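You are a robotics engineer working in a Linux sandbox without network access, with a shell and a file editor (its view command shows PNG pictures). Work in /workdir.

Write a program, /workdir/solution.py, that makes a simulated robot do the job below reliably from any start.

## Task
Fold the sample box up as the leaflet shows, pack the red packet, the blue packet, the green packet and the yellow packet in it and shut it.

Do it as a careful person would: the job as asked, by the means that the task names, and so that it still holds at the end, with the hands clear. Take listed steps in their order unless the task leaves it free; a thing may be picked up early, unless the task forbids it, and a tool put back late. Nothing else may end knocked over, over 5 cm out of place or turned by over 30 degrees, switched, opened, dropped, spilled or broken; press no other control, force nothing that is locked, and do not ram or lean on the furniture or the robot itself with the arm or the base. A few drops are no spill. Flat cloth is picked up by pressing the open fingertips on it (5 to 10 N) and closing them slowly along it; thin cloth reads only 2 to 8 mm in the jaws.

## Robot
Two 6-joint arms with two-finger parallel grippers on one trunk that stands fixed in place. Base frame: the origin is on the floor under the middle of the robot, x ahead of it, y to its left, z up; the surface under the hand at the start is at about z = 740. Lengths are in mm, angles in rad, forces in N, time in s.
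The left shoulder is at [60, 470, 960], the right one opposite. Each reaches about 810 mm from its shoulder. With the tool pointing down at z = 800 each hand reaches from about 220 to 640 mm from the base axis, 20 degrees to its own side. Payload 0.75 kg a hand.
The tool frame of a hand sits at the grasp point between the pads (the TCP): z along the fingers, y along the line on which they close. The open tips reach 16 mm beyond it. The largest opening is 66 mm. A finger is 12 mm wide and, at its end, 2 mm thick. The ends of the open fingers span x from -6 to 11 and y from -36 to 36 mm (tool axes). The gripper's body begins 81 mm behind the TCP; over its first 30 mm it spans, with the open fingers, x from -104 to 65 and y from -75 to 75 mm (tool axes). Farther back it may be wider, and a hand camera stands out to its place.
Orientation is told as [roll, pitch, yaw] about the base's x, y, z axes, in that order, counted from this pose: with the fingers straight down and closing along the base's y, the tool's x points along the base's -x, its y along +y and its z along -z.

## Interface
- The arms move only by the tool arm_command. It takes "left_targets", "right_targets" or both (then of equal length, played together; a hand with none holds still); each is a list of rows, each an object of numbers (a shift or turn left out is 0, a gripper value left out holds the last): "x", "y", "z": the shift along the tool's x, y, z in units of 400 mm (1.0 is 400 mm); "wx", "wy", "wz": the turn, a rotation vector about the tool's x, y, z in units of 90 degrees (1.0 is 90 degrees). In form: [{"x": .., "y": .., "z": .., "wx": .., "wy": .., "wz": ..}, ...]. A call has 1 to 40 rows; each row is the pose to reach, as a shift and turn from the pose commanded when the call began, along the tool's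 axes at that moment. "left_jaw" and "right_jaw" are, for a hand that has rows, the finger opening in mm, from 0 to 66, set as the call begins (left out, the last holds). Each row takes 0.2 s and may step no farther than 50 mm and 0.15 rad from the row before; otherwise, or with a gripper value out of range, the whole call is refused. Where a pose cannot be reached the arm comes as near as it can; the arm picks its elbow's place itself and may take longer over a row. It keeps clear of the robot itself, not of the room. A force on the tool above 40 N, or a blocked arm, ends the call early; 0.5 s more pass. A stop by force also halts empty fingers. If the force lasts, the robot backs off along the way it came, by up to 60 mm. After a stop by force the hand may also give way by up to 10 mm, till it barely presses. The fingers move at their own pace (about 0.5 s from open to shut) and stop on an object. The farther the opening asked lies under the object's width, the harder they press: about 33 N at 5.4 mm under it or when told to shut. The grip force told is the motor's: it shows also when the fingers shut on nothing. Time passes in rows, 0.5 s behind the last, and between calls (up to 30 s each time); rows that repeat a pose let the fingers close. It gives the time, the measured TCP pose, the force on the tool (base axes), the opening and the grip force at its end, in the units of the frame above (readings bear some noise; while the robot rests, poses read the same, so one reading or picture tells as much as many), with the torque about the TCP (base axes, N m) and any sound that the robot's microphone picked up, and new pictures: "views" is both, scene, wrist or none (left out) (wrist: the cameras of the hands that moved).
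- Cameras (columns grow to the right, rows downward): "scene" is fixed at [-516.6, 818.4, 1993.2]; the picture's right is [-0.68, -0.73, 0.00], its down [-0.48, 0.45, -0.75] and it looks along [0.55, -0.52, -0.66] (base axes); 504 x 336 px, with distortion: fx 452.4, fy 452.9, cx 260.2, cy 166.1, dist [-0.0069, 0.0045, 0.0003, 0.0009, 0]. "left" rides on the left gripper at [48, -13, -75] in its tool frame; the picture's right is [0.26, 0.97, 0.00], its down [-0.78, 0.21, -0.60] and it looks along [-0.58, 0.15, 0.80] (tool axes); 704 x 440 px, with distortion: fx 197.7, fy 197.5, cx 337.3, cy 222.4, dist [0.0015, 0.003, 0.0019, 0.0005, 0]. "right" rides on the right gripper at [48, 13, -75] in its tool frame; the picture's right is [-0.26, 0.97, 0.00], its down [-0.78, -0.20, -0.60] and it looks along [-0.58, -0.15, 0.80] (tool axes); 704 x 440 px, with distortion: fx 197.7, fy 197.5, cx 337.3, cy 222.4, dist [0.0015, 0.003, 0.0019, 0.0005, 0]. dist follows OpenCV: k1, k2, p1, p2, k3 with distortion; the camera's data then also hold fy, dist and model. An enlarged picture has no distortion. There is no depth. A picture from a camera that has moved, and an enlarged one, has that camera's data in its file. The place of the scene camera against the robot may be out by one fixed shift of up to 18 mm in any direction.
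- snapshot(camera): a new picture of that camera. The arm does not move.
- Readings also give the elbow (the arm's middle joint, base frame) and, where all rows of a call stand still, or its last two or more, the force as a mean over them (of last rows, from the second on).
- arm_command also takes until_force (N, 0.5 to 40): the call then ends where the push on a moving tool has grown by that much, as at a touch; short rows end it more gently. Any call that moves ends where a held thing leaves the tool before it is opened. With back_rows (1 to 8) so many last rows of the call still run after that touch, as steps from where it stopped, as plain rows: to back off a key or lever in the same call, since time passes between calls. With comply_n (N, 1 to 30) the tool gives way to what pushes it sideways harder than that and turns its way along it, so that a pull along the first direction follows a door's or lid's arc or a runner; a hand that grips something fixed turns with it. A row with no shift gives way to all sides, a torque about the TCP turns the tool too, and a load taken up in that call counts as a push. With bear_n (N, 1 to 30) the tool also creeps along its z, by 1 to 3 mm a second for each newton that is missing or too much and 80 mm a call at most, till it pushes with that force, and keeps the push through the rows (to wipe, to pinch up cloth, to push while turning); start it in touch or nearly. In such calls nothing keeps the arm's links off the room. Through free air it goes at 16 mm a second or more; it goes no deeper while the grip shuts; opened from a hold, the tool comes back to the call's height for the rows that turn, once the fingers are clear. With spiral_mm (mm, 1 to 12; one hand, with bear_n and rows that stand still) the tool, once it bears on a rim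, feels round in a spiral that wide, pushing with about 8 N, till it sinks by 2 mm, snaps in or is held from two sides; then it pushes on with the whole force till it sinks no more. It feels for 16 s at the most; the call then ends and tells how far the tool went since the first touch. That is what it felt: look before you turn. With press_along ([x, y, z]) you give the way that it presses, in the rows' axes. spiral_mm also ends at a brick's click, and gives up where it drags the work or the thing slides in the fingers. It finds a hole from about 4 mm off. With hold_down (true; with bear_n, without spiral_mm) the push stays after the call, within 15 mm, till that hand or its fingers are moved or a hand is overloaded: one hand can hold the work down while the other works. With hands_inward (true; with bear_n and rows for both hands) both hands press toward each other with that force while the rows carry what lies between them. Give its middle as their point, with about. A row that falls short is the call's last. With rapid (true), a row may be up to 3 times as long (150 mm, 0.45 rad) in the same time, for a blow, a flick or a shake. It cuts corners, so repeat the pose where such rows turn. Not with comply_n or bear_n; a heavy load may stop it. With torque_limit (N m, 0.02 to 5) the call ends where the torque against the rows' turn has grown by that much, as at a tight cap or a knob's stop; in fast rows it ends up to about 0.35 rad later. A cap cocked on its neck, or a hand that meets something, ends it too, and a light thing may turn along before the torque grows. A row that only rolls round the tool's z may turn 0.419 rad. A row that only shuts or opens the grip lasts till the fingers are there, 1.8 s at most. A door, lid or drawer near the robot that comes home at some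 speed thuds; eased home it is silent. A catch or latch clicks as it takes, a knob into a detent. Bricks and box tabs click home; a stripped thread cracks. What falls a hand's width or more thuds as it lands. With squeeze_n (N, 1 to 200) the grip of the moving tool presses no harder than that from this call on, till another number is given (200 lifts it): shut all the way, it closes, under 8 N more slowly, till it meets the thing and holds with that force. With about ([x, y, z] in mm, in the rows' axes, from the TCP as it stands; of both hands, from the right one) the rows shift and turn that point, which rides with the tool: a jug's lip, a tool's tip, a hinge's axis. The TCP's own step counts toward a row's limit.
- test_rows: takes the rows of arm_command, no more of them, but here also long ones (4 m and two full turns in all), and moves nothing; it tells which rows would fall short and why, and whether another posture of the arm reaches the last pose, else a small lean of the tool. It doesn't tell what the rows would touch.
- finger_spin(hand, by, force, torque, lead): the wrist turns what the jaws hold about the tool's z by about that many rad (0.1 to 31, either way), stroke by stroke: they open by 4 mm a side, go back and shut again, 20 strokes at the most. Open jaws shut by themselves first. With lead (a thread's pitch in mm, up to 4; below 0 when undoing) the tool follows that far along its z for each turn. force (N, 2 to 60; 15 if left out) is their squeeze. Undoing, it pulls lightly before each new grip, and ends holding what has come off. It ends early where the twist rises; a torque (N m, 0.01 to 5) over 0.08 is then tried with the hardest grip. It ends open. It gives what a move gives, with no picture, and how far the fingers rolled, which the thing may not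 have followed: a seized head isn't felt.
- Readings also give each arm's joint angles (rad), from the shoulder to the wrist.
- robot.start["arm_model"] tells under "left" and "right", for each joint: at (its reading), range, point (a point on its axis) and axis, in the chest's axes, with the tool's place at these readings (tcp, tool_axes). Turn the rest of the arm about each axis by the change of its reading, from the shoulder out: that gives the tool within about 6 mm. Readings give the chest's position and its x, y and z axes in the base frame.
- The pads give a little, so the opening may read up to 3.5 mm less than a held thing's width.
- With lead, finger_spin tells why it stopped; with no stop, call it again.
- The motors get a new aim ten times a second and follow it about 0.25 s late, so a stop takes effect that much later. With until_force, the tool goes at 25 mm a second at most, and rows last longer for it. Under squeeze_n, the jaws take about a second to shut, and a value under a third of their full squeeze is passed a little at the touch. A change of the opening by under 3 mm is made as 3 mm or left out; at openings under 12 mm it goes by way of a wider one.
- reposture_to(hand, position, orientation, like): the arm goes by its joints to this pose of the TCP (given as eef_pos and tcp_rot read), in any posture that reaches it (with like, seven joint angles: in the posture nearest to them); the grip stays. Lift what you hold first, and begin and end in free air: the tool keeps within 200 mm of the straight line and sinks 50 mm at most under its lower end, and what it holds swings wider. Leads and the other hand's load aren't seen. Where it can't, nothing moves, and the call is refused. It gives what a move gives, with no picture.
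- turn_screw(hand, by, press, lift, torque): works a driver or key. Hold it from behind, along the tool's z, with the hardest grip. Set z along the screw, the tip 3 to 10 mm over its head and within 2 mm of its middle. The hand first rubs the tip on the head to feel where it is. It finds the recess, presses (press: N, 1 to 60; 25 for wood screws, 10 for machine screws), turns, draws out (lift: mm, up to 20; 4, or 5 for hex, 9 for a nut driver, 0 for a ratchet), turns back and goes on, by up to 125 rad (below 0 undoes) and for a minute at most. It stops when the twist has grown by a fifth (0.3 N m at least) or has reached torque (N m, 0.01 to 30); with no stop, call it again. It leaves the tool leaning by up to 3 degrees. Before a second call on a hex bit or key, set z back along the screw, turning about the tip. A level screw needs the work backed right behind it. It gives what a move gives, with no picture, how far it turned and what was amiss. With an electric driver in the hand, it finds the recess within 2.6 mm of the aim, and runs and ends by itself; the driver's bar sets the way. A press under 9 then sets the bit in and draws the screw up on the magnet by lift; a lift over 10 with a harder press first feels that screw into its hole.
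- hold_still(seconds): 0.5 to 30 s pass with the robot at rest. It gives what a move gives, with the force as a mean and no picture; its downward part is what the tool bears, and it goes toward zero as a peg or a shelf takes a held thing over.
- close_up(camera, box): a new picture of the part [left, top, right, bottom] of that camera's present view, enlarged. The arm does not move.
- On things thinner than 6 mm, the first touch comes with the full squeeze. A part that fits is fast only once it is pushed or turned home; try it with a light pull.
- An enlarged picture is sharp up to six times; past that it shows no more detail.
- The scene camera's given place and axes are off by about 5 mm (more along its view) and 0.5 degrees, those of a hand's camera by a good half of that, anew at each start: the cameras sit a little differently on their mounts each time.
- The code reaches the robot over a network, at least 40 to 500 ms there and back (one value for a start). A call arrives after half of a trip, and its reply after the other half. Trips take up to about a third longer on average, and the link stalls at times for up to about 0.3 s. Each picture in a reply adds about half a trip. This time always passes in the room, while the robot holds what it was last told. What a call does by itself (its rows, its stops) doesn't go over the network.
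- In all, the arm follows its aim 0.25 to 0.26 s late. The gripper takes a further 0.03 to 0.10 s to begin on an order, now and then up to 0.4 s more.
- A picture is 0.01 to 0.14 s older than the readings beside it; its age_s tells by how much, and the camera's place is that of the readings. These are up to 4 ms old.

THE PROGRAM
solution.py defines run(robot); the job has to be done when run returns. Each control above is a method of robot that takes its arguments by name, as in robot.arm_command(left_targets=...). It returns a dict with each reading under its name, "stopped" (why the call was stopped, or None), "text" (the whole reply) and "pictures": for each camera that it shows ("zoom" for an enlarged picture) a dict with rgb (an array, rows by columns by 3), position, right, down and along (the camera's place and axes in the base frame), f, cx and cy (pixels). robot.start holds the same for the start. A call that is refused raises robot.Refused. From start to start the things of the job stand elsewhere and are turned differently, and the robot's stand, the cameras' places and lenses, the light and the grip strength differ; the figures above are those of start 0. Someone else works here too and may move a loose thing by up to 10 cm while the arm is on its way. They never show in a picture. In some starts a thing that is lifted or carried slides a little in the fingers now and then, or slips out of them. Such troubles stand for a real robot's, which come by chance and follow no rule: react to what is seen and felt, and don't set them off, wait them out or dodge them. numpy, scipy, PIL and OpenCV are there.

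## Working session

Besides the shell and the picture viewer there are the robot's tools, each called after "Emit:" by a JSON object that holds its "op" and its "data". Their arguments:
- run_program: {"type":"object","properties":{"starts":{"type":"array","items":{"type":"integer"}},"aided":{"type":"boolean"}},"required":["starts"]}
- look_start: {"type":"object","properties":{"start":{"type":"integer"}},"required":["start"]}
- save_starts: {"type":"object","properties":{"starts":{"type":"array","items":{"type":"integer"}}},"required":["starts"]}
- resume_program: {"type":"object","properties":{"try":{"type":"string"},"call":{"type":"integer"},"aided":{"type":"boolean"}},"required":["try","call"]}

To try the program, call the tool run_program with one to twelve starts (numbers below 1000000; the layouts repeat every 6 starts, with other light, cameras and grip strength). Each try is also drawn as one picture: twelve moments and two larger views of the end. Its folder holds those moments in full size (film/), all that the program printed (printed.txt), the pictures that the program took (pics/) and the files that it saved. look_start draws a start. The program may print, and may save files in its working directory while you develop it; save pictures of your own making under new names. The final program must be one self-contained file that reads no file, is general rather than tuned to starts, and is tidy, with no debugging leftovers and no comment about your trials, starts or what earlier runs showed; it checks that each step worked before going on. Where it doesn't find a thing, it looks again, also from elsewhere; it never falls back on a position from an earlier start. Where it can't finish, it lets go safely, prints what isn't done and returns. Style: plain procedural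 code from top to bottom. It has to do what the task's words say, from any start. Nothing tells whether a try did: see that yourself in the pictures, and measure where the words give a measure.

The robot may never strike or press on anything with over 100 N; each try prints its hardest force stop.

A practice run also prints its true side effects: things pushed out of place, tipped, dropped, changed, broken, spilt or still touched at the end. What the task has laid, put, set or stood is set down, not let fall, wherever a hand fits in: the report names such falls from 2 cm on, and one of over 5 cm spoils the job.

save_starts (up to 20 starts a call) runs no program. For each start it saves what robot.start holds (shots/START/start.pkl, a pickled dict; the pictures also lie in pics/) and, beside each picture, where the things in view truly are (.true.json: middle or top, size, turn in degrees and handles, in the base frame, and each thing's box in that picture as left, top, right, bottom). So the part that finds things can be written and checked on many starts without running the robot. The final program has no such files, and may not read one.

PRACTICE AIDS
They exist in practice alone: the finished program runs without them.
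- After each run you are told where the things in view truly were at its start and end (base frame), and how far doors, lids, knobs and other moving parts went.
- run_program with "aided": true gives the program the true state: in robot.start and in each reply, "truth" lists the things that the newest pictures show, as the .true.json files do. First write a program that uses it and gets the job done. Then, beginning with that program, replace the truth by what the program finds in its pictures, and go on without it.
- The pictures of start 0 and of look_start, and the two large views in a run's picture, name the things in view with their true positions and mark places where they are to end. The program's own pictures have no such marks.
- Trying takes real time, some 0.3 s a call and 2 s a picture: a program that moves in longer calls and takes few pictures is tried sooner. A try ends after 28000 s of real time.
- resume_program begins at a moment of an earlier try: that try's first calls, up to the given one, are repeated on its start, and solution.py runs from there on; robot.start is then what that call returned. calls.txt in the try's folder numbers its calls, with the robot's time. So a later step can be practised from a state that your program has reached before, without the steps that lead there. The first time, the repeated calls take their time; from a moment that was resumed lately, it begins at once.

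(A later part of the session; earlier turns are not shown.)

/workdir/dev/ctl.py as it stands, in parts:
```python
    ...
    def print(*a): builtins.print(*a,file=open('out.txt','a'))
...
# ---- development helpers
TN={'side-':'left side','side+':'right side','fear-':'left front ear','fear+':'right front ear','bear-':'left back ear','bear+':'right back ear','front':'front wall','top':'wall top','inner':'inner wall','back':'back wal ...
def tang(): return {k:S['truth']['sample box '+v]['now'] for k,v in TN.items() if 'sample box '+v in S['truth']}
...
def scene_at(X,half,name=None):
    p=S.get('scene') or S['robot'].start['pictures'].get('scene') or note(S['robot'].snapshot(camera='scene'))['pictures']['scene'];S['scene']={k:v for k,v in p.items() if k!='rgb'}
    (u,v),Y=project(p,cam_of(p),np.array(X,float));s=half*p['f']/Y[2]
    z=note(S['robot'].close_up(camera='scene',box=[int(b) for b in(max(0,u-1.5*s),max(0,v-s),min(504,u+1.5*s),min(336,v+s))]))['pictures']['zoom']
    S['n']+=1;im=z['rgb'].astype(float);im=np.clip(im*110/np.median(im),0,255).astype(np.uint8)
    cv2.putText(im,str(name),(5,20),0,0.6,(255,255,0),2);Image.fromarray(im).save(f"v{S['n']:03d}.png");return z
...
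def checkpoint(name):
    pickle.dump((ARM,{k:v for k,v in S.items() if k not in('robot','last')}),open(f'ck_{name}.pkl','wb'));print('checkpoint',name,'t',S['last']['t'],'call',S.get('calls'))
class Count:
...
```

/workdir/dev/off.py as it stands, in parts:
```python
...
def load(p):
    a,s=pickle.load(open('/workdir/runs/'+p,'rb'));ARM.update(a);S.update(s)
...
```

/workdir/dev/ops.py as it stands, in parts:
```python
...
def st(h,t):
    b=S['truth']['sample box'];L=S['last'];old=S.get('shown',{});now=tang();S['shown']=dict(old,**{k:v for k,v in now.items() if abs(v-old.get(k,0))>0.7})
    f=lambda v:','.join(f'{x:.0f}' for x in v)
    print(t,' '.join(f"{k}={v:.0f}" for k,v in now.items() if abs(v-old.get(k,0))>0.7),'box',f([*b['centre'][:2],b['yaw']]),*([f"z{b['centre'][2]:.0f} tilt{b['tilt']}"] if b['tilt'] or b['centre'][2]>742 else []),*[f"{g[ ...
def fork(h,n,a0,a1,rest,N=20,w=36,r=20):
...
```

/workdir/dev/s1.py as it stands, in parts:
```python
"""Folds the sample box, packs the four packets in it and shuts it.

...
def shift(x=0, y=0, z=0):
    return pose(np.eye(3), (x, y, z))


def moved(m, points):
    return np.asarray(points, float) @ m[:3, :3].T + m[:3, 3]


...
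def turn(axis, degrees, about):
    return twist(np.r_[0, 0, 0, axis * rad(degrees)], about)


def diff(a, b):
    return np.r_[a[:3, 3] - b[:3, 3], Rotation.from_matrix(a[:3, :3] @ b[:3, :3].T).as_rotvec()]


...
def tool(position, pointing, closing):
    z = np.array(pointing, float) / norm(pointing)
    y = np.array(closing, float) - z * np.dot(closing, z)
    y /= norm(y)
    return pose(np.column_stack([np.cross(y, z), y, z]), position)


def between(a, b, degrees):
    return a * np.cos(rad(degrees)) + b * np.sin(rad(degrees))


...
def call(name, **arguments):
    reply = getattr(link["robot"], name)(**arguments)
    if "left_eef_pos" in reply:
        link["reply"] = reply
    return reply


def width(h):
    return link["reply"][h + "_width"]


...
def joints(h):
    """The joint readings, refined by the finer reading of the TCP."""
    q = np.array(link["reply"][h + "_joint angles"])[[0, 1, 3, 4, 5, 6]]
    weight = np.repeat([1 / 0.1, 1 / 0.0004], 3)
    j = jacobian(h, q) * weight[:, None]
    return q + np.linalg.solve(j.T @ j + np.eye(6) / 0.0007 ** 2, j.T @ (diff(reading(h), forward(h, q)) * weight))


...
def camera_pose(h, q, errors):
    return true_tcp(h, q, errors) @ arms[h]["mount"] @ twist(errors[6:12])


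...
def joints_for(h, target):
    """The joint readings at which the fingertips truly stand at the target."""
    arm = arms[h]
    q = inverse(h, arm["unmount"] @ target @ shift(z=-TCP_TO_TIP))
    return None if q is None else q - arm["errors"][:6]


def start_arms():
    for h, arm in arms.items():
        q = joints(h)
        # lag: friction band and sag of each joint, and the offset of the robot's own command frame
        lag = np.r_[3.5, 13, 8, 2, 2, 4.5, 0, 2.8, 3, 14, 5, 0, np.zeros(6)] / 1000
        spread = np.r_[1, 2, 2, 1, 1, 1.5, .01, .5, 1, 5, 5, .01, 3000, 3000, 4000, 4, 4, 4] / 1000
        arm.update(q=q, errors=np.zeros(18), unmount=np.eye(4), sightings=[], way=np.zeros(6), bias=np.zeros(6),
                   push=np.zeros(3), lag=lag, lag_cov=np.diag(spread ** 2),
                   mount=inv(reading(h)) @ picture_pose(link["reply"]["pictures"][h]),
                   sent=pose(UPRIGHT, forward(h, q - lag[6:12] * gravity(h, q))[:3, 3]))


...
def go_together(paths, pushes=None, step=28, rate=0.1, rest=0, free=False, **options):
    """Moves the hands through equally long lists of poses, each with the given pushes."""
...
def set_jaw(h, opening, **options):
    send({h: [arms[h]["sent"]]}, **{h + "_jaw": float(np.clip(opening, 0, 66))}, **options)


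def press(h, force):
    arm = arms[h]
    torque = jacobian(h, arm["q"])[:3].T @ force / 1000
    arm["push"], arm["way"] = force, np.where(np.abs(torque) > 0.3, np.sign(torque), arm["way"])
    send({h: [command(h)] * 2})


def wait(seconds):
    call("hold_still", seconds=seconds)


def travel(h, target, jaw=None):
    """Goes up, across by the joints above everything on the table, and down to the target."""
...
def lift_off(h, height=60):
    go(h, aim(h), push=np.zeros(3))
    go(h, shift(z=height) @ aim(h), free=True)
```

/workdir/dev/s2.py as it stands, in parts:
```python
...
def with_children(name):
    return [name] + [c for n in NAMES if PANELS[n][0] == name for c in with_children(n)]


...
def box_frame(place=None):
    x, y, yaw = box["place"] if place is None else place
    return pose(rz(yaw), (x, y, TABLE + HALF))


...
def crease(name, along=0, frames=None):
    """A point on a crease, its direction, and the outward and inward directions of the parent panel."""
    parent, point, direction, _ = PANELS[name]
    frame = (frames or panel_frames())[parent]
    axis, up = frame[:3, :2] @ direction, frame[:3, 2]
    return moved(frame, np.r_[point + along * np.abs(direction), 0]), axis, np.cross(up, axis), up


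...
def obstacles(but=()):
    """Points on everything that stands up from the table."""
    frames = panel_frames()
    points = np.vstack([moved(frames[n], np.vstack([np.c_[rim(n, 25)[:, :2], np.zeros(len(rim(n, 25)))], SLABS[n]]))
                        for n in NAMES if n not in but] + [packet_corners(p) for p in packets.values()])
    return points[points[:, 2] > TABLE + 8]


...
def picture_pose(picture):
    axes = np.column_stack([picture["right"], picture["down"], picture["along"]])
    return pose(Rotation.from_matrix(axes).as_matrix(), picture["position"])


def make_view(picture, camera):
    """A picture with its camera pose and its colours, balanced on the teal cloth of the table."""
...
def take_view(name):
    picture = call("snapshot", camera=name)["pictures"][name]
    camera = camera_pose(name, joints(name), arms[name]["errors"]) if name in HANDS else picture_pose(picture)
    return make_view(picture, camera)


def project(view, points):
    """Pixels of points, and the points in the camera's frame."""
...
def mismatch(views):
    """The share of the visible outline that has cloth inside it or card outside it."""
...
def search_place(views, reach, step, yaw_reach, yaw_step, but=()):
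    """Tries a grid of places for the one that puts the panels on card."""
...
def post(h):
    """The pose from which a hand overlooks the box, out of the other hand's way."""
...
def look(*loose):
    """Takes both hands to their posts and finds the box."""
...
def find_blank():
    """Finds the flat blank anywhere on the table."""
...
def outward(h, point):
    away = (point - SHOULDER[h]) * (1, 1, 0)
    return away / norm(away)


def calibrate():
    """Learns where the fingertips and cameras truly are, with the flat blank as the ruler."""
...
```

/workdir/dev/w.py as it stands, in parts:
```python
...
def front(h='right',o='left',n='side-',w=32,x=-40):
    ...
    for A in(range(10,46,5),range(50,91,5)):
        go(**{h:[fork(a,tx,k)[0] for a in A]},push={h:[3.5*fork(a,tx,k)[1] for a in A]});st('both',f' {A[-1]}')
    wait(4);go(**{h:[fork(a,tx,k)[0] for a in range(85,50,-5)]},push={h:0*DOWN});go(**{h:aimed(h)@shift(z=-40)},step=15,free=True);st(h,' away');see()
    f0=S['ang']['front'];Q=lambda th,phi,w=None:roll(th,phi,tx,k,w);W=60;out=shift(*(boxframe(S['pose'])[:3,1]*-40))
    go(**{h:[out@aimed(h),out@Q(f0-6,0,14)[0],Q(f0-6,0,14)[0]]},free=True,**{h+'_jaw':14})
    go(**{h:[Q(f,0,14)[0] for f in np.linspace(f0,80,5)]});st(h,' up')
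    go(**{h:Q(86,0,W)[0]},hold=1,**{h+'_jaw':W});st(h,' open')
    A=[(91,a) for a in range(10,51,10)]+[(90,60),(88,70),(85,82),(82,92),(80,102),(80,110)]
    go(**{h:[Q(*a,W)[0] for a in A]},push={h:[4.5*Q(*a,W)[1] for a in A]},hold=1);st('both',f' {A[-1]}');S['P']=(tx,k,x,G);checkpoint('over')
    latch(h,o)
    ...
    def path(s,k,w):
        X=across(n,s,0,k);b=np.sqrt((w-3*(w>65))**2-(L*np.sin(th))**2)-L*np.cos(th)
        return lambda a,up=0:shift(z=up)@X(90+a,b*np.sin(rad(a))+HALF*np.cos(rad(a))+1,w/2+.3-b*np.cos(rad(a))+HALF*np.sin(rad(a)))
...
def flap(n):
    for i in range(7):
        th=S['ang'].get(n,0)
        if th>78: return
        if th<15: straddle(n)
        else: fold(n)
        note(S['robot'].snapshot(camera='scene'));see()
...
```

```bash
cd /workdir; cat > dev/s3.py <<'EOF'

# ---------------------------------------------------------------- planning

def hand_parts(jaw):
    """Boxes round the gripper's body, its camera and its finger carriers, in the fingertips' frame."""
    body, carriers = 52 + 0.35 * jaw, jaw / 2 + 34
    return np.array([[[-104, -body, -230], [65, body, -97]], [[22, -36, -115], [72, 36, -76]],
                     [[-16, -carriers, -97], [16, carriers, -60]]])


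def hand_points(p, jaw):
    grid = np.array(list(itertools.product(np.linspace(0, 1, 5), np.linspace(0, 1, 4), np.linspace(0, 1, 3))))
    fingers = [(3, s * jaw / 2, -d) for s in (-1, 1) for d in (0, 30)]
    return moved(p, np.vstack([low + grid * (high - low) for low, high in hand_parts(jaw)] + [fingers]))


BODY = np.array(list(itertools.product((-104, 65), (-1, 1), (-97, -127))) + [(0, 0, -216)])


def strain(h, p, jaw):
    """How near a pose is to the limits of the arm, to the table and to the robot's platform."""
    q, body = joints_for(h, p), moved(p, BODY * (1, 52 + 0.35 * jaw, 1))
    if q is None:
        return np.inf
    spare, ahead = np.minimum(q - LOWEST, HIGHEST - q).min(), body[body[:, 2] < 860, 0].min(initial=999)
    if q[2] < 0.55 or q[4] < 0.22 or abs(q[3]) > 2.4 or spare < 0.06 or body[:, 2].min() < TABLE + 8 or ahead < 178:
        return np.inf
    return np.maximum([3 - 3 * q[2], 2.5 - 5 * q[4], 1 - 5 * spare, abs(q[3]) - 1.5, (200 - ahead) / 30], 0).sum()


def risk(h, poses, jaw, points=np.zeros((0, 3))):
    """The worst strain, or nearness to the given points, over some poses."""
    worst, parts = 0, hand_parts(jaw)
    for p in poses:
        worst = max(worst, strain(h, p, jaw))
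        if worst == np.inf:
            break
        local = moved(inv(p), points)
        gap = np.maximum(parts[:, :1] - local, local - parts[:, 1:]).max(-1).min(initial=99)
        worst = max(worst, (max(0, 22 - gap) / 10) ** 2)
    return worst


def choose(cost, *options):
    """The cheapest combination of options."""
    best = min(itertools.product(*options), key=lambda o: cost(*o))
    log("  choose", cost.__qualname__.split(".")[0], best, round(cost(*best), 1))  #dev
    if cost(*best) > 12:
        raise RuntimeError("there is no room for the hand")
    return best


def towards(goal, count):
    """Motions that take the box from its place to another one."""
    here = box["place"]
    return [box_frame(here + (goal - here) * part) @ inv(box_frame()) for part in np.linspace(0, 1, count)]


def distance_to(goal):
    return norm((goal - box["place"]) * (1, 1, 200))


def in_box(x, y, z=HALF):
    return moved(box_frame(), (x, y, z))


def set_down(h, target, jaw):
    travel(h, shift(z=25) @ target, jaw)
    go(h, shift(z=6) @ target, step=10, free=True)
    go(h, target, step=3)


# ---------------------------------------------------------------- moving the box

def drag_blank(goal):
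    """Slides the flat blank to a place with the fingertips of both hands."""
    spots = {"left": ((-40, 220), (-70, 170), (40, 180)), "right": ((-40, -107), (-75, -160), (40, -107))}
    force = 15

    def stance(h, spot, lean):
        away = outward(h, in_box(*spot))
        return tool(in_box(*spot), between(DOWN, away, lean), np.cross(away, DOWN)) @ shift(-9)

    for _ in range(4):
        if distance_to(goal) < 14:
            return
        paths = {}
        for h in HANDS:
            start = stance(h, *choose(lambda spot, lean: lean / 30 + spots[h].index(spot) / 4 + risk(
                h, [m @ stance(h, spot, lean) for m in towards(goal, 3)], 12), spots[h], range(5, 46, 5)))
            paths[h] = [m @ start for m in towards(goal, int(distance_to(goal) / 10) + 3)]
            set_down(h, start, 12)
            press(h, force * DOWN)
        headings = {h: np.diff([p[:3, 3] for p in paths[h]], axis=0) for h in HANDS}
        go_together({h: paths[h][1:] for h in HANDS},
                    {h: [force * (DOWN + 0.4 * d / norm(d)) for d in headings[h]] for h in HANDS}, rest=1)
        state("dragged")  #dev
        box["place"] = goal
        go_together({h: [tip(h)] for h in HANDS}, {h: [6 * DOWN] for h in HANDS})
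        for h in HANDS:
            lift_off(h)
        look()
    raise RuntimeError("the blank would not slide to the working place")


def across(name, along, lean, flip):
    """Tool poses round a crease: by the angle of the fingers, their distance from it and an outward offset."""
    point, axis, out, up = crease(name, along)

    def at(angle, reach, offset=0):
        radial, normal = between(out, up, angle), between(out, up, angle - 90)
        return tool(point + radial * reach + normal * offset, between(-radial, axis, lean), flip * normal) @ shift(-3)

    return at


def follow_pinch(h, name):
    """A pinched flap lies between the fingers, so they tell how far the box has shifted."""
    point, _, out, _ = crease(name)
    p = tip(h)
    box["place"] = box["place"] + np.r_[out[:2] * (p[:3, 1] @ (p[:3, 3] - point)) / (p[:3, 1] @ out), 0]


def take_wall(h, grip, squeeze=20):
    travel(h, grip @ shift(z=-50), jaw=36)
    go(h, grip, step=12, free=True)
    set_jaw(h, 0, squeeze_n=squeeze)
    state("  wall", h)  #dev
    if not 0.3 < width(h) < 8:
        raise RuntimeError("the fingers missed the wall")


def leave_wall(h):
    set_jaw(h, 36)
    go(h, aim(h) @ shift(z=-50), push=np.zeros(3), step=15, free=True)


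def carry(goal):
    """Slides the box to a place by its near wall."""
    name = "near side"
    for _ in range(3):
        if distance_to(goal) < 14:
            return
        angle, around = min(box["angle"][name], 87.5), obstacles([name])

        def cost(h, along, lean, flip):
            p = across(name, along, lean, flip)(angle, 25)
            return abs(lean) / 20 + abs(along) / 100 + max(
                risk(h, [p, p @ shift(z=-45)], 36, around), risk(h, [m @ p for m in towards(goal, 3)], 36))

        h, *style = choose(cost, HANDS, (0, -35, 35), (0, -10, 10, -20, 20), (1, -1))
        take_wall(h, across(name, *style)(angle, 25))
        follow_pinch(h, name)
        go(h, [m @ aim(h) for m in towards(goal, int(distance_to(goal) / 12) + 2)[1:]], rest=1)
        box["place"] = goal
        leave_wall(h)
        look()
    raise RuntimeError("the box would not slide to the working place")


# ---------------------------------------------------------------- folding flaps that lie flat

FLAPS = {"side": (50.0, (-55, -25, 0, 25, 55)), "wing": (42.0, (198, 222, 246)), "tuck": (41.5, (-60, -30, 0, 30, 60))}


def prise_up(name):
    """Presses one fingertip beside the crease and tips the hand over it, so the other lifts the flap's edge."""
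    length, places = FLAPS[name[-4:]]
    angle, around = rad(box["angle"].get(name, 0)), obstacles(with_children(name))

    def arc(along, flip, jaw):
        at = across(name, along, 0, flip)
        foot = np.sqrt(min(jaw, 63) ** 2 - (length * np.sin(angle)) ** 2) - length * np.cos(angle)
        return lambda a: at(90 + a, between(HALF, foot, a) + 1, jaw / 2 + 0.3 + between(-foot, HALF, a))

    h, along, flip, top = choose(lambda h, along, flip, top: (54 - top) / 12 + risk(
        h, [arc(along, flip, 66)(a) for a in (0, top / 2, top)], 60, around), HANDS, places, (1, -1), (54, 48, 42))
    set_down(h, arc(along, flip, 66)(-2.4), 66)
    press(h, 12 * DOWN)
    set_jaw(h, 44, squeeze_n=5)
    state("  squeeze", h)  #dev
    at = arc(along, flip, max(width(h), length))
    go(h, at(1), push=27 * DOWN, rate=0.04)
    go(h, at(4), rate=0.03, squeeze_n=8.5)
    state("  4", h)  #dev
    go(h, [at(a) for a in np.linspace(8, top, 11)], rate=0.08)
    state("  top", h)  #dev
    if link["reply"][h + "_grip_force"] > 3:
        wait(6)
    go(h, [at(a) for a in np.linspace(top, top - 15, 4)], push=12 * DOWN)
    set_jaw(h, 66)
    go(h, shift(z=40) @ at(top - 15), push=np.zeros(3), step=12)


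def overbend(name, wanted):
    """Takes a raised flap between the fingers and bends it far past upright, as card springs back."""
    length, places = FLAPS[name[-4:]]
    angle, around = box["angle"][name], obstacles(with_children(name))

    def grip(steeper):
        """Distance from the crease, offset and opening for fingers that stand steeper than the flap."""
        d, plane = rad(steeper), rad(angle + steeper)
        edge = length * np.sin(d) + HALF * np.cos(d)
        reach = max(18 * np.cos(d), (HALF + (edge + 8) * np.cos(plane)) / np.sin(plane),
                    (16 + 0.75 * edge / np.tan(plane)) * (steeper < 40))
        face = reach * np.tan(d) - HALF / np.cos(d)
        return reach, (edge + face) / 2, abs(edge - face)

    def plan(h, along, lean, flip, steeper):
        flat, plane = steeper < 40, angle + steeper
        if plane < 55 or flat and angle < 34:
            return np.inf, angle
        reach, offset, jaw = grip(steeper)
        at, (point, axis, _, _) = across(name, along, lean, flip), crease(name)
        worst = risk(h, [at(plane, reach, offset), shift(z=20) @ at(plane, reach + 45, offset)], 66, around)
        held, start = (at(plane, 22), plane) if flat else (at(plane, reach, offset), angle)
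        end = start
        while end < wanted and worst < np.inf:
            further = risk(h, [turn(axis, min(end + 8, wanted) - start, point) @ held], 3 if flat else jaw, around)
            if further > 4:
                break
            end, worst = min(end + 8, wanted), max(worst, further)
        return worst + (wanted - end) / 12 + abs(lean) / 40 + steeper / 30, end

    style = choose(lambda *o: plan(*o)[0], HANDS, places[::2], (0, -12, 12), (1, -1), (0, 10, 20, 27, 34, 44, 50))
    h, steeper, end = style[0], style[-1], plan(*style)[1]
    flat, plane, at = steeper < 40, angle + steeper, across(name, *style[1:4])
    reach, offset, jaw = grip(steeper)
    wide = 0 if flat else 6
    travel(h, shift(z=20) @ at(plane, reach + 45, offset + wide), jaw + 29)
    go(h, at(plane, reach + 30, offset + wide), step=15, free=True)
    if not flat:
        go(h, at(plane, reach + 3, offset + wide), step=8)
        set_jaw(h, jaw + 14)
    go(h, at(plane, reach, offset), step=7)
    state("  around", h)  #dev
    set_jaw(h, 0 if flat else jaw - 12, squeeze_n=20 if flat else 12)
    state("  grip", h)  #dev
    if flat:
        follow_pinch(h, name)
    held, start, (point, axis, _, _) = tip(h) if flat else aim(h), plane if flat else angle, crease(name)

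    def swing(a, b):
        return [turn(axis, x - start, point) @ held for x in np.linspace(a, b, int(abs(b - a) / 5) + 2)[1:]]

    go(h, swing(start, end), push=2 * DOWN)
    wait(10 if end > 120 else 4)
    state(f"  held {end:.0f}", h)  #dev
    back = swing(end, max(0.6 * end + 2, 60 if flat else start))
    go(h, list(itertools.takewhile(lambda p: strain(h, p, 30) < np.inf, back)) or back[:1], rest=1)
    set_jaw(h, width(h) + 26)
    go(h, shift(z=10) @ aim(h) @ shift(z=-45), push=np.zeros(3), step=12)
    return end


def stand_up(name, wanted=148):
    """Folds a side, a wing or the tuck until it stands nearly upright by itself."""
    for _ in range(9):
        before, bent = box["angle"].get(name, 0), 0
        if before < 15:
            prise_up(name)
        else:
            bent = overbend(name, wanted)
        look(name)
        log(name, f"{before:.0f} -> {box['angle'][name]:.0f}")  #dev
        if bent > wanted - 10 and box["angle"][name] > 65:
            return
    raise RuntimeError(f"the {name} would not stand up")
EOF
cat > dev/dw.py <<'EOF'
"""development wrapper: the final-style code plus logging against the truth"""
import glob,os,pickle,builtins,time,traceback
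import numpy as np
np.set_printoptions(precision=1,suppress=True,linewidth=220)
for _f in sorted(glob.glob('/workdir/dev/s[0-9].py')):
    exec(compile(open(_f).read(),_f,'exec'),globals())
D={'truth':{},'calls':0,'shown':{},'n':0,'t0':time.time()}
TN={'near side':'left side','far side':'right side','near front ear':'left front ear','far front ear':'right front ear','near back ear':'left back ear','far back ear':'right back ear','front':'front wall','top':'wall top','inner':'inner wall','back':'back wall','lid':'lid','tuck':'lid flap','near wing':'left lid wing','far wing':'right lid wing'}
SN={n:(''.join(w[0] for w in n.split()) if ' ' in n else n) for n in TN}
def log(*a): builtins.print(*a,file=open('out.txt','a')) if 'runs' in os.getcwd() else builtins.print(*a)
def note(r):
    for t in r.get('truth',[]) or []: D['truth'][t['name']]=dict(t,call=D['calls'])
    return r
class Count:
    def __init__(s,r): s.r=r;s.start=note(r.start);s.Refused=r.Refused
    def __getattr__(s,k):
        def f(**kw):
            D['calls']+=1;return note(getattr(s.r,k)(**kw))
        return f
def tang(): return {k:D['truth']['sample box '+v]['now'] for k,v in TN.items() if 'sample box '+v in D['truth']}
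def tplace():
    b=D['truth']['sample box'];return np.array([*b['centre'][:2],rad(b['yaw'])])
def see(): box['place']=tplace();box['angle'].update(tang())
def _f(v,n=0): return ','.join(f'{x:.{n}f}' for x in v)
def _box():
    if 'sample box' not in D['truth']: return ''
    b=D['truth']['sample box'];now=tang();ch={k:v for k,v in now.items() if abs(v-D['shown'].get(k,0))>0.7};D['shown'].update(ch)
    return ' '.join(f'{SN[k]}={v:.0f}' for k,v in ch.items())+' box '+_f([*b['centre'][:2],b['yaw']])+(f" z{b['centre'][2]:.0f} tilt{b['tilt']}" if b['tilt'] or b['centre'][2]>742 else '')
def state(tag,*hs):
    L=link['reply'];B=box_frame()[:3,:3].T
    log(tag,_box(),*[f"{g[0]}: e {_f(B@diff(tip(g),aim(g))[:3])} F {_f(B@L[g+'_force'])} w{L[g+'_width']:.0f}/{L[g+'_grip_force']:.0f}" for g in hs or HANDS],f"t{L['t']:.0f}",*[l for l in L['text'].split('\n') if 'heard' in l])
def compare(tag,*more):
    if 'sample box' not in D['truth']: return log(tag,_f(box['place']*[1,1,57.3]),*[np.round(m,2) for m in more],' '.join(f'{SN[k]}={v:.0f}' for k,v in box['angle'].items() if abs(v)>2),f"c{D['calls']}")
    e={k:box['angle'].get(k,0)-v for k,v in tang().items()}
    log(tag,'err',_f((box['place']-tplace())*[1,1,57.3],1),' '.join(f'{SN[k]}{v:+.0f}' for k,v in e.items() if abs(v)>1.5),'|',*[np.round(m,2) for m in more],'|',_box(),f"c{D['calls']} t{link['reply']['t']:.0f} r{time.time()-D['t0']:.0f} cpu{time.process_time():.0f}")
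def keep(views,tag):
    pickle.dump(dict(views=[(v['picture'],v['camera']) for v in views],tag=tag,box={'place':box['place'].copy(),'angle':dict(box['angle'])},truth=D['truth'],packets=packets,hands={h:(tip(h),width(h)) for h in HANDS}),open(f"k{D['calls']:04d}.pkl",'wb'))
def checkpoint(name):
    pickle.dump((arms,box,packets,{k:v for k,v in D.items() if k!='t0'},link['reply']),open(f'ck_{name}.pkl','wb'));log('checkpoint',name,'call',D['calls'],f"t{link['reply']['t']:.0f}")
def begin(robot):
    link['robot']=Count(robot);link['reply']=robot.start;start_arms()
def restore(robot,path):
    a,b,p,d,r=pickle.load(open(path,'rb'));arms.update(a);box.update(b);packets.update(p);D.update(d);D['n']=0
    link['robot']=Count(robot);link['reply']=robot.start if 'left_eef_pos' in robot.start else r
def shot(name,at=(0,0,20),half=170,cam='scene'):
    from PIL import Image
    v=D.get('scene') if cam=='scene' else None
    if v is None:
        v=take_view(cam);v={'picture':{k:x for k,x in v['picture'].items() if k!='rgb'},'camera':v['camera'],'shape':v['tone'].shape}
        if cam=='scene': D['scene']=v
    (u,w),Y=project(v,in_box(*at));s=half*v['picture']['f']/Y[2];H,W=v['shape']
    z=call('close_up',camera=cam,box=[int(b) for b in(max(0,u-1.5*s),max(0,w-s),min(W,u+1.5*s),min(H,w+s))])['pictures']['zoom']
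    D['n']+=1;im=z['rgb'].astype(float);im=np.clip(im*110/np.median(im),0,255).astype(np.uint8)
    cv2.putText(im,str(name),(5,20),0,0.6,(255,255,0),2);Image.fromarray(im).save(f"v{D['n']:03d}.png")
def guarded(f):
    def run(robot):
        try: f(robot)
        except Exception: log(traceback.format_exc()[-900:])
    return run
EOF
cat > dev/o.sh <<'EOF'
# usage: o.sh [width] [run-prefix] [grep]
if [ -n "$2" ]; then ds=$(ls -d /workdir/runs/$2*); else ds=$(ls -d /workdir/runs/* | tail -1); fi
for d in $ds; do echo "== $(basename $d)"; grep -E -- "${3:-.}" $d/out.txt | cut -c1-${1:-170}; done
EOF
cat > dev/t1.py <<'EOF'
import sys;sys.path.insert(0,'/workdir/dev')
from dw import *
class R: pass
for s in range(12):
    st=pickle.load(open(f'/workdir/shots/{s}/start.pkl','rb'));r=R();r.start=st;r.Refused=Exception;begin(r)
    import json
    tj=json.load(open(glob.glob(f'/workdir/shots/{s}/pics/*scene.true.json')[0]));tj=tj if isinstance(tj,list) else tj['things']
    note({'truth':tj});box['place']=np.array([420.,0,0]);t=time.time()
    views=[make_view(st['pictures'][h],camera_pose(h,joints(h),arms[h]['errors'])) for h in HANDS];sc=make_view(st['pictures']['scene'],picture_pose(st['pictures']['scene']))
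    search_place([sc]+views,340,20,70,7);a=(box['place']-tplace())*[1,1,57.3]
    search_place([sc],36,6,9,3);b=(box['place']-tplace())*[1,1,57.3];fit([sc],(6,4,3,2),10,{},(0,0))
    print(s,a,b,(box['place']-tplace())*[1,1,57.3],round(mismatch([sc]),2),round(time.time()-t,1))
    if s<6:
        for h in HANDS:
            P=post(h);C=P@shift(z=-16)@arms[h]['mount'];print('   ',h,P[:3,3],'cam',C[:3,3],'right',C[:3,0]*10,'along',C[:3,2]*10,round(strain(h,P,66),1))
EOF
python3 dev/t1.py
```

```text
0 [22.  8.  2.] [-14.   8.  -1.] [-9.6  7.2 -0.4] 0.01 0.9
    left [ 485.8  298.8 1022.4] cam [ 439.6  300.9 1115.9] right [ 0.5 10.  -0. ] along [ 5.7 -0.3 -8.2] 0.0
    right [ 455.1 -183.4 1024.2] cam [ 405.3 -182.1 1115.1] right [ 0.4 10.  -0. ] along [ 6.  -0.2 -8. ] 0.1
1 [-14.   0.  -2.] [-14.   6.  -2.] [-6.5  5.4 -0.2] 0.28 0.8
    left [ 406.1  265.6 1022.4] cam [ 359.4  264.5 1115.9] right [-0.3 10.  -0. ] along [ 5.7  0.2 -8.2] 0.0
    right [ 420.7 -204.4 1022.4] cam [ 374.6 -205.9 1115.2] right [-0.3 10.   0. ] along [ 5.7  0.2 -8.2] 0.0
2 [-19. -12.   0.] [-13.  -6.   0.] [-13.8  -3.2   0.1] 0.02 0.8
    left [ 451.7  288.9 1022.4] cam [ 405.2  289.  1115.7] right [ 0. 10. -0.] along [ 5.7 -0.  -8.2] 0.0
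    right [ 452.  -181.5 1022.4] cam [ 405.6 -182.  1115. ] right [-0. 10.  0.] along [ 5.7  0.  -8.2] 0.2
3 [-24.  20.  -8.] [12.  8.  1.] [14.2  6.5  0.9] 0.02 0.8
    left [ 467.8  245.  1022.4] cam [ 420.7  248.7 1115.3] right [ 0.9 10.   0. ] along [ 5.7 -0.5 -8.2] 0.0
    right [ 426.3 -223.4 1022.4] cam [ 378.8 -219.9 1115. ] right [ 0.9 10.   0. ] along [ 5.7 -0.5 -8.2] 0.0
4 [-9. 18.  6.] [-21.  30.  -0.] [-18.9  29.6  -1.5] 0.03 0.8
    left [ 341.8  394.  1013.9] cam [ 325.   379.3 1116. ] right [-6.6  7.5  0. ] along [ 2.6  2.3 -9.4] 0.0
    right [ 386.7  -46.9 1057.6] cam [ 323.  -104.2 1115.3] right [-6.7  7.5 -0. ] along [ 6.7  6.  -4.3] 0.0
5 [-14. -11.  -5.] [ 4. -5.  1.] [ 6.5 -8.5 -0.3] 0.01 0.9
    left [ 425.9  282.3 1022.4] cam [ 379.2  278.5 1115.6] right [-0.8 10.  -0. ] along [ 5.7  0.4 -8.2] 0.0
    right [ 461.8 -189.  1022.8] cam [ 414.  -192.9 1114.9] right [-0.8 10.   0. ] along [ 5.7  0.5 -8.2] 0.3
6 [  2. -12.   2.] [ -4. -18.  -1.] [  0.2 -16.   -0.1] 0.0 0.9
7 [-14.   0.   5.] [-8.  6. -1.] [-4.4  7.3 -0.2] 0.06 0.8
8 [1. 8. 0.] [1. 8. 0.] [3.4 9.3 0.1] 0.01 0.8
9 [-24.   0.  -8.] [6. 0. 1.] [ 6.3 -3.1  0.2] 0.05 0.7
10 [-9. 18.  6.] [-9.  6. -0.] [-10.1   9.5  -0.2] 0.0 0.8
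11 [-14.   9. -12.] [10.  9. -3.] [10.6  3.  -0.1] 0.02 0.8
```

```bash
cd /workdir; cat > solution.py <<'EOF'
import sys; sys.path.insert(0,'/workdir/dev')
from dw import *
@guarded
def run(robot):
    begin(robot);find_blank();calibrate();look();checkpoint('cal')
    drag_blank(np.array([415,120,rad(22)]));checkpoint('A')
    for n in('near side','far side'): stand_up(n)
    checkpoint('sides')
EOF
```

```text
(no output)
```

Emit:
{"op": "run_program", "data": {"starts": [0,1,3], "aided": true}}

```text
start 0: the program ran to its end; ended at 413 s after 175 calls; force stops 0; side effects: none; picture: runs/055_start0/film.png
truly, at the start (base frame, mm): sample box middle [478.0, 32.0, 741.0], turned -2.0 degrees; red packet middle [391.0, -224.0, 753.0], turned 9.0 degrees; sample box inside top [478.0, 34.0, 743.0], turned -2.0 degrees; blue packet middle [383.0, -301.0, 753.0], turned -2.0 degrees; green packet middle [496.0, -220.0, 753.0], turned 4.0 degrees; yellow packet middle [574.0, -291.0, 753.0], turned -6.0 degrees; sample box left side middle [351.0, 37.0, 741.0], turned to 0.0 degrees (shut 90.0, open 0.0); sample box left back ear middle [356.0, 143.0, 741.0], turned to 0.0 degrees (shut 90.0, open 0.0); sample box left front ear middle [347.0, -70.0, 741.0], turned to -0.0 degrees (shut 90.0, open 0.0); sample box back wall middle [482.0, 139.0, 741.0], turned to -0.0 degrees (shut 90.0, open 0.0); sample box front wall middle [474.0, -75.0, 741.0], turned to -0.0 degrees (shut 90.0, open 0.0); sample box inner wall middle [471.0, -131.0, 741.0], turned to -0.0 degrees (shut 90.0, open 0.0); sample box left lid wing middle [370.0, 248.0, 741.0], turned to 0.0 degrees (shut 90.0, open 0.0); sample box wall top middle [472.0, -103.0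, 741.0], turned to -0.0 degrees (shut 90.0, open 0.0); sample box lid middle [486.0, 240.0, 741.0], turned to 0.0 degrees (shut 90.0, open 0.0); sample box right side middle [604.0, 27.0, 741.0], turned to 0.0 degrees (shut 90.0, open 0.0)
truly, at the end (base frame, mm): sample box middle [425.0, 117.0, 742.0], turned 20.0 degrees; red packet middle [391.0, -224.0, 753.0], turned 9.0 degrees; sample box inside top [425.0, 119.0, 743.0], turned 20.0 degrees; blue packet middle [383.0, -301.0, 753.0], turned -2.0 degrees; green packet middle [496.0, -220.0, 753.0], turned 4.0 degrees; yellow packet middle [574.0, -291.0, 753.0], turned -6.0 degrees; sample box lid middle [354.0, 313.0, 741.0], turned to 0.0 degrees (shut 90.0, open 0.0); sample box lid flap middle [321.0, 404.0, 742.0], turned to 0.2 degrees (shut 90.0, open 0.0); sample box right lid wing middle [462.0, 356.0, 742.0], turned to 0.4 degrees (shut 90.0, open 0.0); sample box right back ear middle [488.0, 253.0, 766.0], turned to -1.2 degrees (shut 90.0, open 0.0); sample box back wall middle [389.0, 218.0, 742.0], turned to -0.0 degrees (shut 90.0, open 0.0); sample box left lid wing middle [243.0, 276.0, 742.0], turned to 0.3 degrees (shut 90.0, open 0.0); sample box left back ear middle [290.0, 181.0, 766.0], turned to -1.1 degrees (shut 90.0, open 0.0); sample box left front ear middle [363.0, -20.0, 766.0], turned to -1.1 degrees (shut 90.0, open 0.0); sample box inner wall middle [481.0, -36.0, 742.0], turned to 0.1 degrees (shut 90.0, open 0.0); sample box wall top middle [471.0, -10.0, 742.0], turned to -0.1 degrees (shut 90.0, open 0.0)
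truly, parts that move: sample box left side turns from 90 (shut) to 0 (open) degrees: 0 at the start, 0 to 139.6 on the way, 82.5 at the end; sample box left back ear turns from 90 (shut) to 0 (open) degrees: 0 at the start, -7.4 to 0.1 on the way, -1.1 at the end; sample box left front ear turns from 90 (shut) to 0 (open) degrees: -0 at the start, -7.2 to -0 on the way, -1.1 at the end; sample box back wall turns from 90 (shut) to 0 (open) degrees: -0 at the start, -0 to 0.9 on the way, -0 at the end; sample box front wall turns from 90 (shut) to 0 (open) degrees: -0 at the start, -0 to 0.6 on the way, 0.5 at the end; sample box inner wall turns from 90 (shut) to 0 (open) degrees: -0 at the start, -0 to 0.1 on the way, 0.1 at the end; sample box left lid wing turns from 90 (shut) to 0 (open) degrees: 0 at the start, 0 to 0.3 on the way, 0.3 at the end; sample box wall top turns from 90 (shut) to 0 (open) degrees: -0 at the start, -0.1 to -0 on the way, -0.1 at the end

start 1: the program ran to its end; ended at 367 s after 134 calls; force stops 1, the hardest at 44 N; side effects: none; picture: runs/055_start1/film.png
truly, at the start (base frame, mm): sample box middle [414.0, 0.0, 741.0], turned 2.0 degrees; red packet middle [400.0, -215.0, 753.0], turned 3.0 degrees; sample box inside top [413.0, 2.0, 743.0], turned 2.0 degrees; blue packet middle [336.0, -303.0, 753.0], turned 5.0 degrees; green packet middle [517.0, -230.0, 753.0], turned -2.0 degrees; yellow packet middle [477.0, -335.0, 753.0], turned 14.0 degrees; sample box left side middle [287.0, -4.0, 741.0], turned to 0.0 degrees (shut 90.0, open 0.0); sample box back wall middle [410.0, 107.0, 741.0], turned to -0.0 degrees (shut 90.0, open 0.0); sample box left back ear middle [283.0, 102.0, 741.0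], turned to 0.0 degrees (shut 90.0, open 0.0); sample box front wall middle [417.0, -106.0, 741.0], turned to -0.0 degrees (shut 90.0, open 0.0); sample box left front ear middle [291.0, -111.0, 741.0], turned to -0.0 degrees (shut 90.0, open 0.0); sample box wall top middle [418.0, -135.0, 741.0], turned to -0.0 degrees (shut 90.0, open 0.0); sample box right side middle [540.0, 5.0, 741.0], turned to 0.0 degrees (shut 90.0, open 0.0); sample box lid middle [406.0, 209.0, 741.0], turned to 0.0 degrees (shut 90.0, open 0.0); sample box inner wall middle [419.0, -162.0, 741.0], turned to -0.0 degrees (shut 90.0, open 0.0); sample box left lid wing middle [290.0, 208.0, 741.0], turned to 0.0 degrees (shut 90.0, open 0.0)
truly, at the end (base frame, mm): sample box middle [428.0, 97.0, 742.0], turned 19.0 degrees; red packet middle [400.0, -215.0, 753.0], turned 3.0 degrees; sample box inside top [427.0, 98.0, 743.0], turned 19.0 degrees; blue packet middle [336.0, -303.0, 753.0], turned 5.0 degrees; green packet middle [517.0, -230.0, 753.0], turned -2.0 degrees; yellow packet middle [477.0, -335.0, 753.0], turned 14.0 degrees; sample box lid middle [361.0, 294.0, 741.0], turned to 0.0 degrees (shut 90.0, open 0.0); sample box lid flap middle [330.0, 386.0, 742.0], turned to 0.2 degrees (shut 90.0, open 0.0); sample box left front ear middle [360.0, -39.0, 766.0], turned to -1.0 degrees (shut 90.0, open 0.0); sample box inner wall middle [480.0, -58.0, 742.0], turned to 0.1 degrees (shut 90.0, open 0.0); sample box right lid wing middle [470.0, 334.0, 742.0], turned to 0.1 degrees (shut 90.0, open 0.0); sample box right back ear middle [494.0, 231.0, 766.0], turned to -1.0 degrees (shut 90.0, open 0.0); sample box wall top middle [471.0, -31.0, 742.0], turned to 0.1 degrees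 (shut 90.0, open 0.0); sample box left lid wing middle [250.0, 260.0, 742.0], turned to 1.4 degrees (shut 90.0, open 0.0); sample box left back ear middle [292.0, 163.0, 766.0], turned to -0.8 degrees (shut 90.0, open 0.0); sample box back wall middle [393.0, 198.0, 742.0], turned to -0.0 degrees (shut 90.0, open 0.0)
truly, parts that move: sample box left side turns from 90 (shut) to 0 (open) degrees: 0 at the start, 0 to 139.1 on the way, 77.6 at the end; sample box back wall turns from 90 (shut) to 0 (open) degrees: -0 at the start, -0 to 2.9 on the way, -0 at the end; sample box left back ear turns from 90 (shut) to 0 (open) degrees: 0 at the start, -9.4 to 0 on the way, -0.8 at the end; sample box front wall turns from 90 (shut) to 0 (open) degrees: -0 at the start, -0 to 0.3 on the way, 0.3 at the end; sample box left front ear turns from 90 (shut) to 0 (open) degrees: -0 at the start, -9.5 to -0 on the way, -1 at the end; sample box wall top turns from 90 (shut) to 0 (open) degrees: -0 at the start, -0.1 to 0.1 on the way, 0.1 at the end; sample box right side turns from 90 (shut) to 0 (open) degrees: 0 at the start, 0 to 137.5 on the way, 80.8 at the end; sample box lid turns from 90 (shut) to 0 (open) degrees: 0 at the start, 0 to 0.4 on the way, 0 at the end

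start 3: the program ran to its end; ended at 331 s after 137 calls; force stops 0; side effects: none; picture: runs/055_start3/film.png
truly, at the start (base frame, mm): sample box middle [424.0, -20.0, 741.0], turned -6.0 degrees; red packet middle [396.0, -264.0, 753.0], turned -5.0 degrees; sample box inside top [424.0, -19.0, 743.0], turned -6.0 degrees; blue packet middle [323.0, -343.0, 753.0], turned 10.0 degrees; green packet middle [527.0, -253.0, 753.0], turned 28.0 degrees; yellow packet middle [515.0, -344.0, 753.0], turned 9.0 degrees; sample box left side middle [298.0, -8.0, 741.0], turned to 0.0 degrees (shut 90.0, open 0.0); sample box left front ear middle [288.0, -115.0, 741.0], turned to -0.0 degrees (shut 90.0, open 0.0); sample box left back ear middle [309.0, 98.0, 741.0], turned to 0.0 degrees (shut 90.0, open 0.0); sample box front wall middle [414.0, -126.0, 741.0], turned to -0.0 degrees (shut 90.0, open 0.0); sample box back wall middle [435.0, 86.0, 741.0], turned to -0.0 degrees (shut 90.0, open 0.0); sample box wall top middle [411.0, -155.0, 741.0], turned to -0.0 degrees (shut 90.0, open 0.0); sample box inner wall middle [408.0, -182.0, 741.0], turned to -0.0 degrees (shut 90.0, open 0.0); sample box left lid wing middle [329.0, 202.0, 741.0], turned to 0.0 degrees (shut 90.0, open 0.0); sample box lid middle [445.0, 187.0, 741.0], turned to 0.0 degrees (shut 90.0, open 0.0); sample box right side middle [550.0, -33.0, 741.0], turned to 0.0 degrees (shut 90.0, open 0.0)
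truly, at the end (base frame, mm): sample box middle [411.0, 109.0, 742.0], turned 18.0 degrees; red packet middle [396.0, -264.0, 753.0], turned -5.0 degrees; sample box inside top [411.0, 111.0, 743.0], turned 18.0 degrees; blue packet middle [323.0, -343.0, 753.0], turned 10.0 degrees; green packet middle [527.0, -253.0, 753.0], turned 28.0 degrees; yellow packet middle [515.0, -344.0, 753.0], turned 9.0 degrees; sample box lid middle [348.0, 308.0, 741.0], turned to 0.0 degrees (shut 90.0, open 0.0); sample box lid flap middle [319.0, 400.0, 742.0], turned to 0.2 degrees (shut 90.0, open 0.0); sample box right lid wing middle [458.0, 346.0, 742.0], turned to 0.3 degrees (shut 90.0, open 0.0); sample box right back ear middle [480.0, 242.0, 766.0], turned to -1.1 degrees (shut 90.0, open 0.0); sample box left lid wing middle [237.0, 275.0, 742.0], turned to 0.3 degrees (shut 90.0, open 0.0); sample box left back ear middle [279.0, 178.0, 766.0], turned to -1.1 degrees (shut 90.0, open 0.0); sample box back wall middle [379.0, 211.0, 742.0], turned to -0.0 degrees (shut 90.0, open 0.0); sample box left front ear middle [343.0, -25.0, 766.0], turned to -1.0 degrees (shut 90.0, open 0.0); sample box inner wall middle [461.0, -46.0, 742.0], turned to 0.0 degrees (shut 90.0, open 0.0); sample box wall top middle [452.0, -20.0, 742.0], turned to -0.1 degrees (shut 90.0, open 0.0)
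truly, parts that move: sample box left side turns from 90 (shut) to 0 (open) degrees: 0 at the start, 0 to 139 on the way, 81.9 at the end; sample box left front ear turns from 90 (shut) to 0 (open) degrees: -0 at the start, -9.2 to -0 on the way, -1 at the end; sample box left back ear turns from 90 (shut) to 0 (open) degrees: 0 at the start, -9.2 to 0 on the way, -1.1 at the end; sample box front wall turns from 90 (shut) to 0 (open) degrees: -0 at the start, -0 to 0.2 on the way, 0.2 at the end; sample box back wall turns from 90 (shut) to 0 (open) degrees: -0 at the start, -0 to 0.3 on the way, -0 at the end; sample box wall top turns from 90 (shut) to 0 (open) degrees: -0 at the start, -0.1 to -0 on the way, -0.1 at the end; sample box inner wall turns from 90 (shut) to 0 (open) degrees: -0 at the start, -0 to 0.1 on the way, 0 at the end; sample box left lid wing turns from 90 (shut) to 0 (open) degrees: 0 at the start, 0 to 0.3 on the way, 0.3 at the end
```

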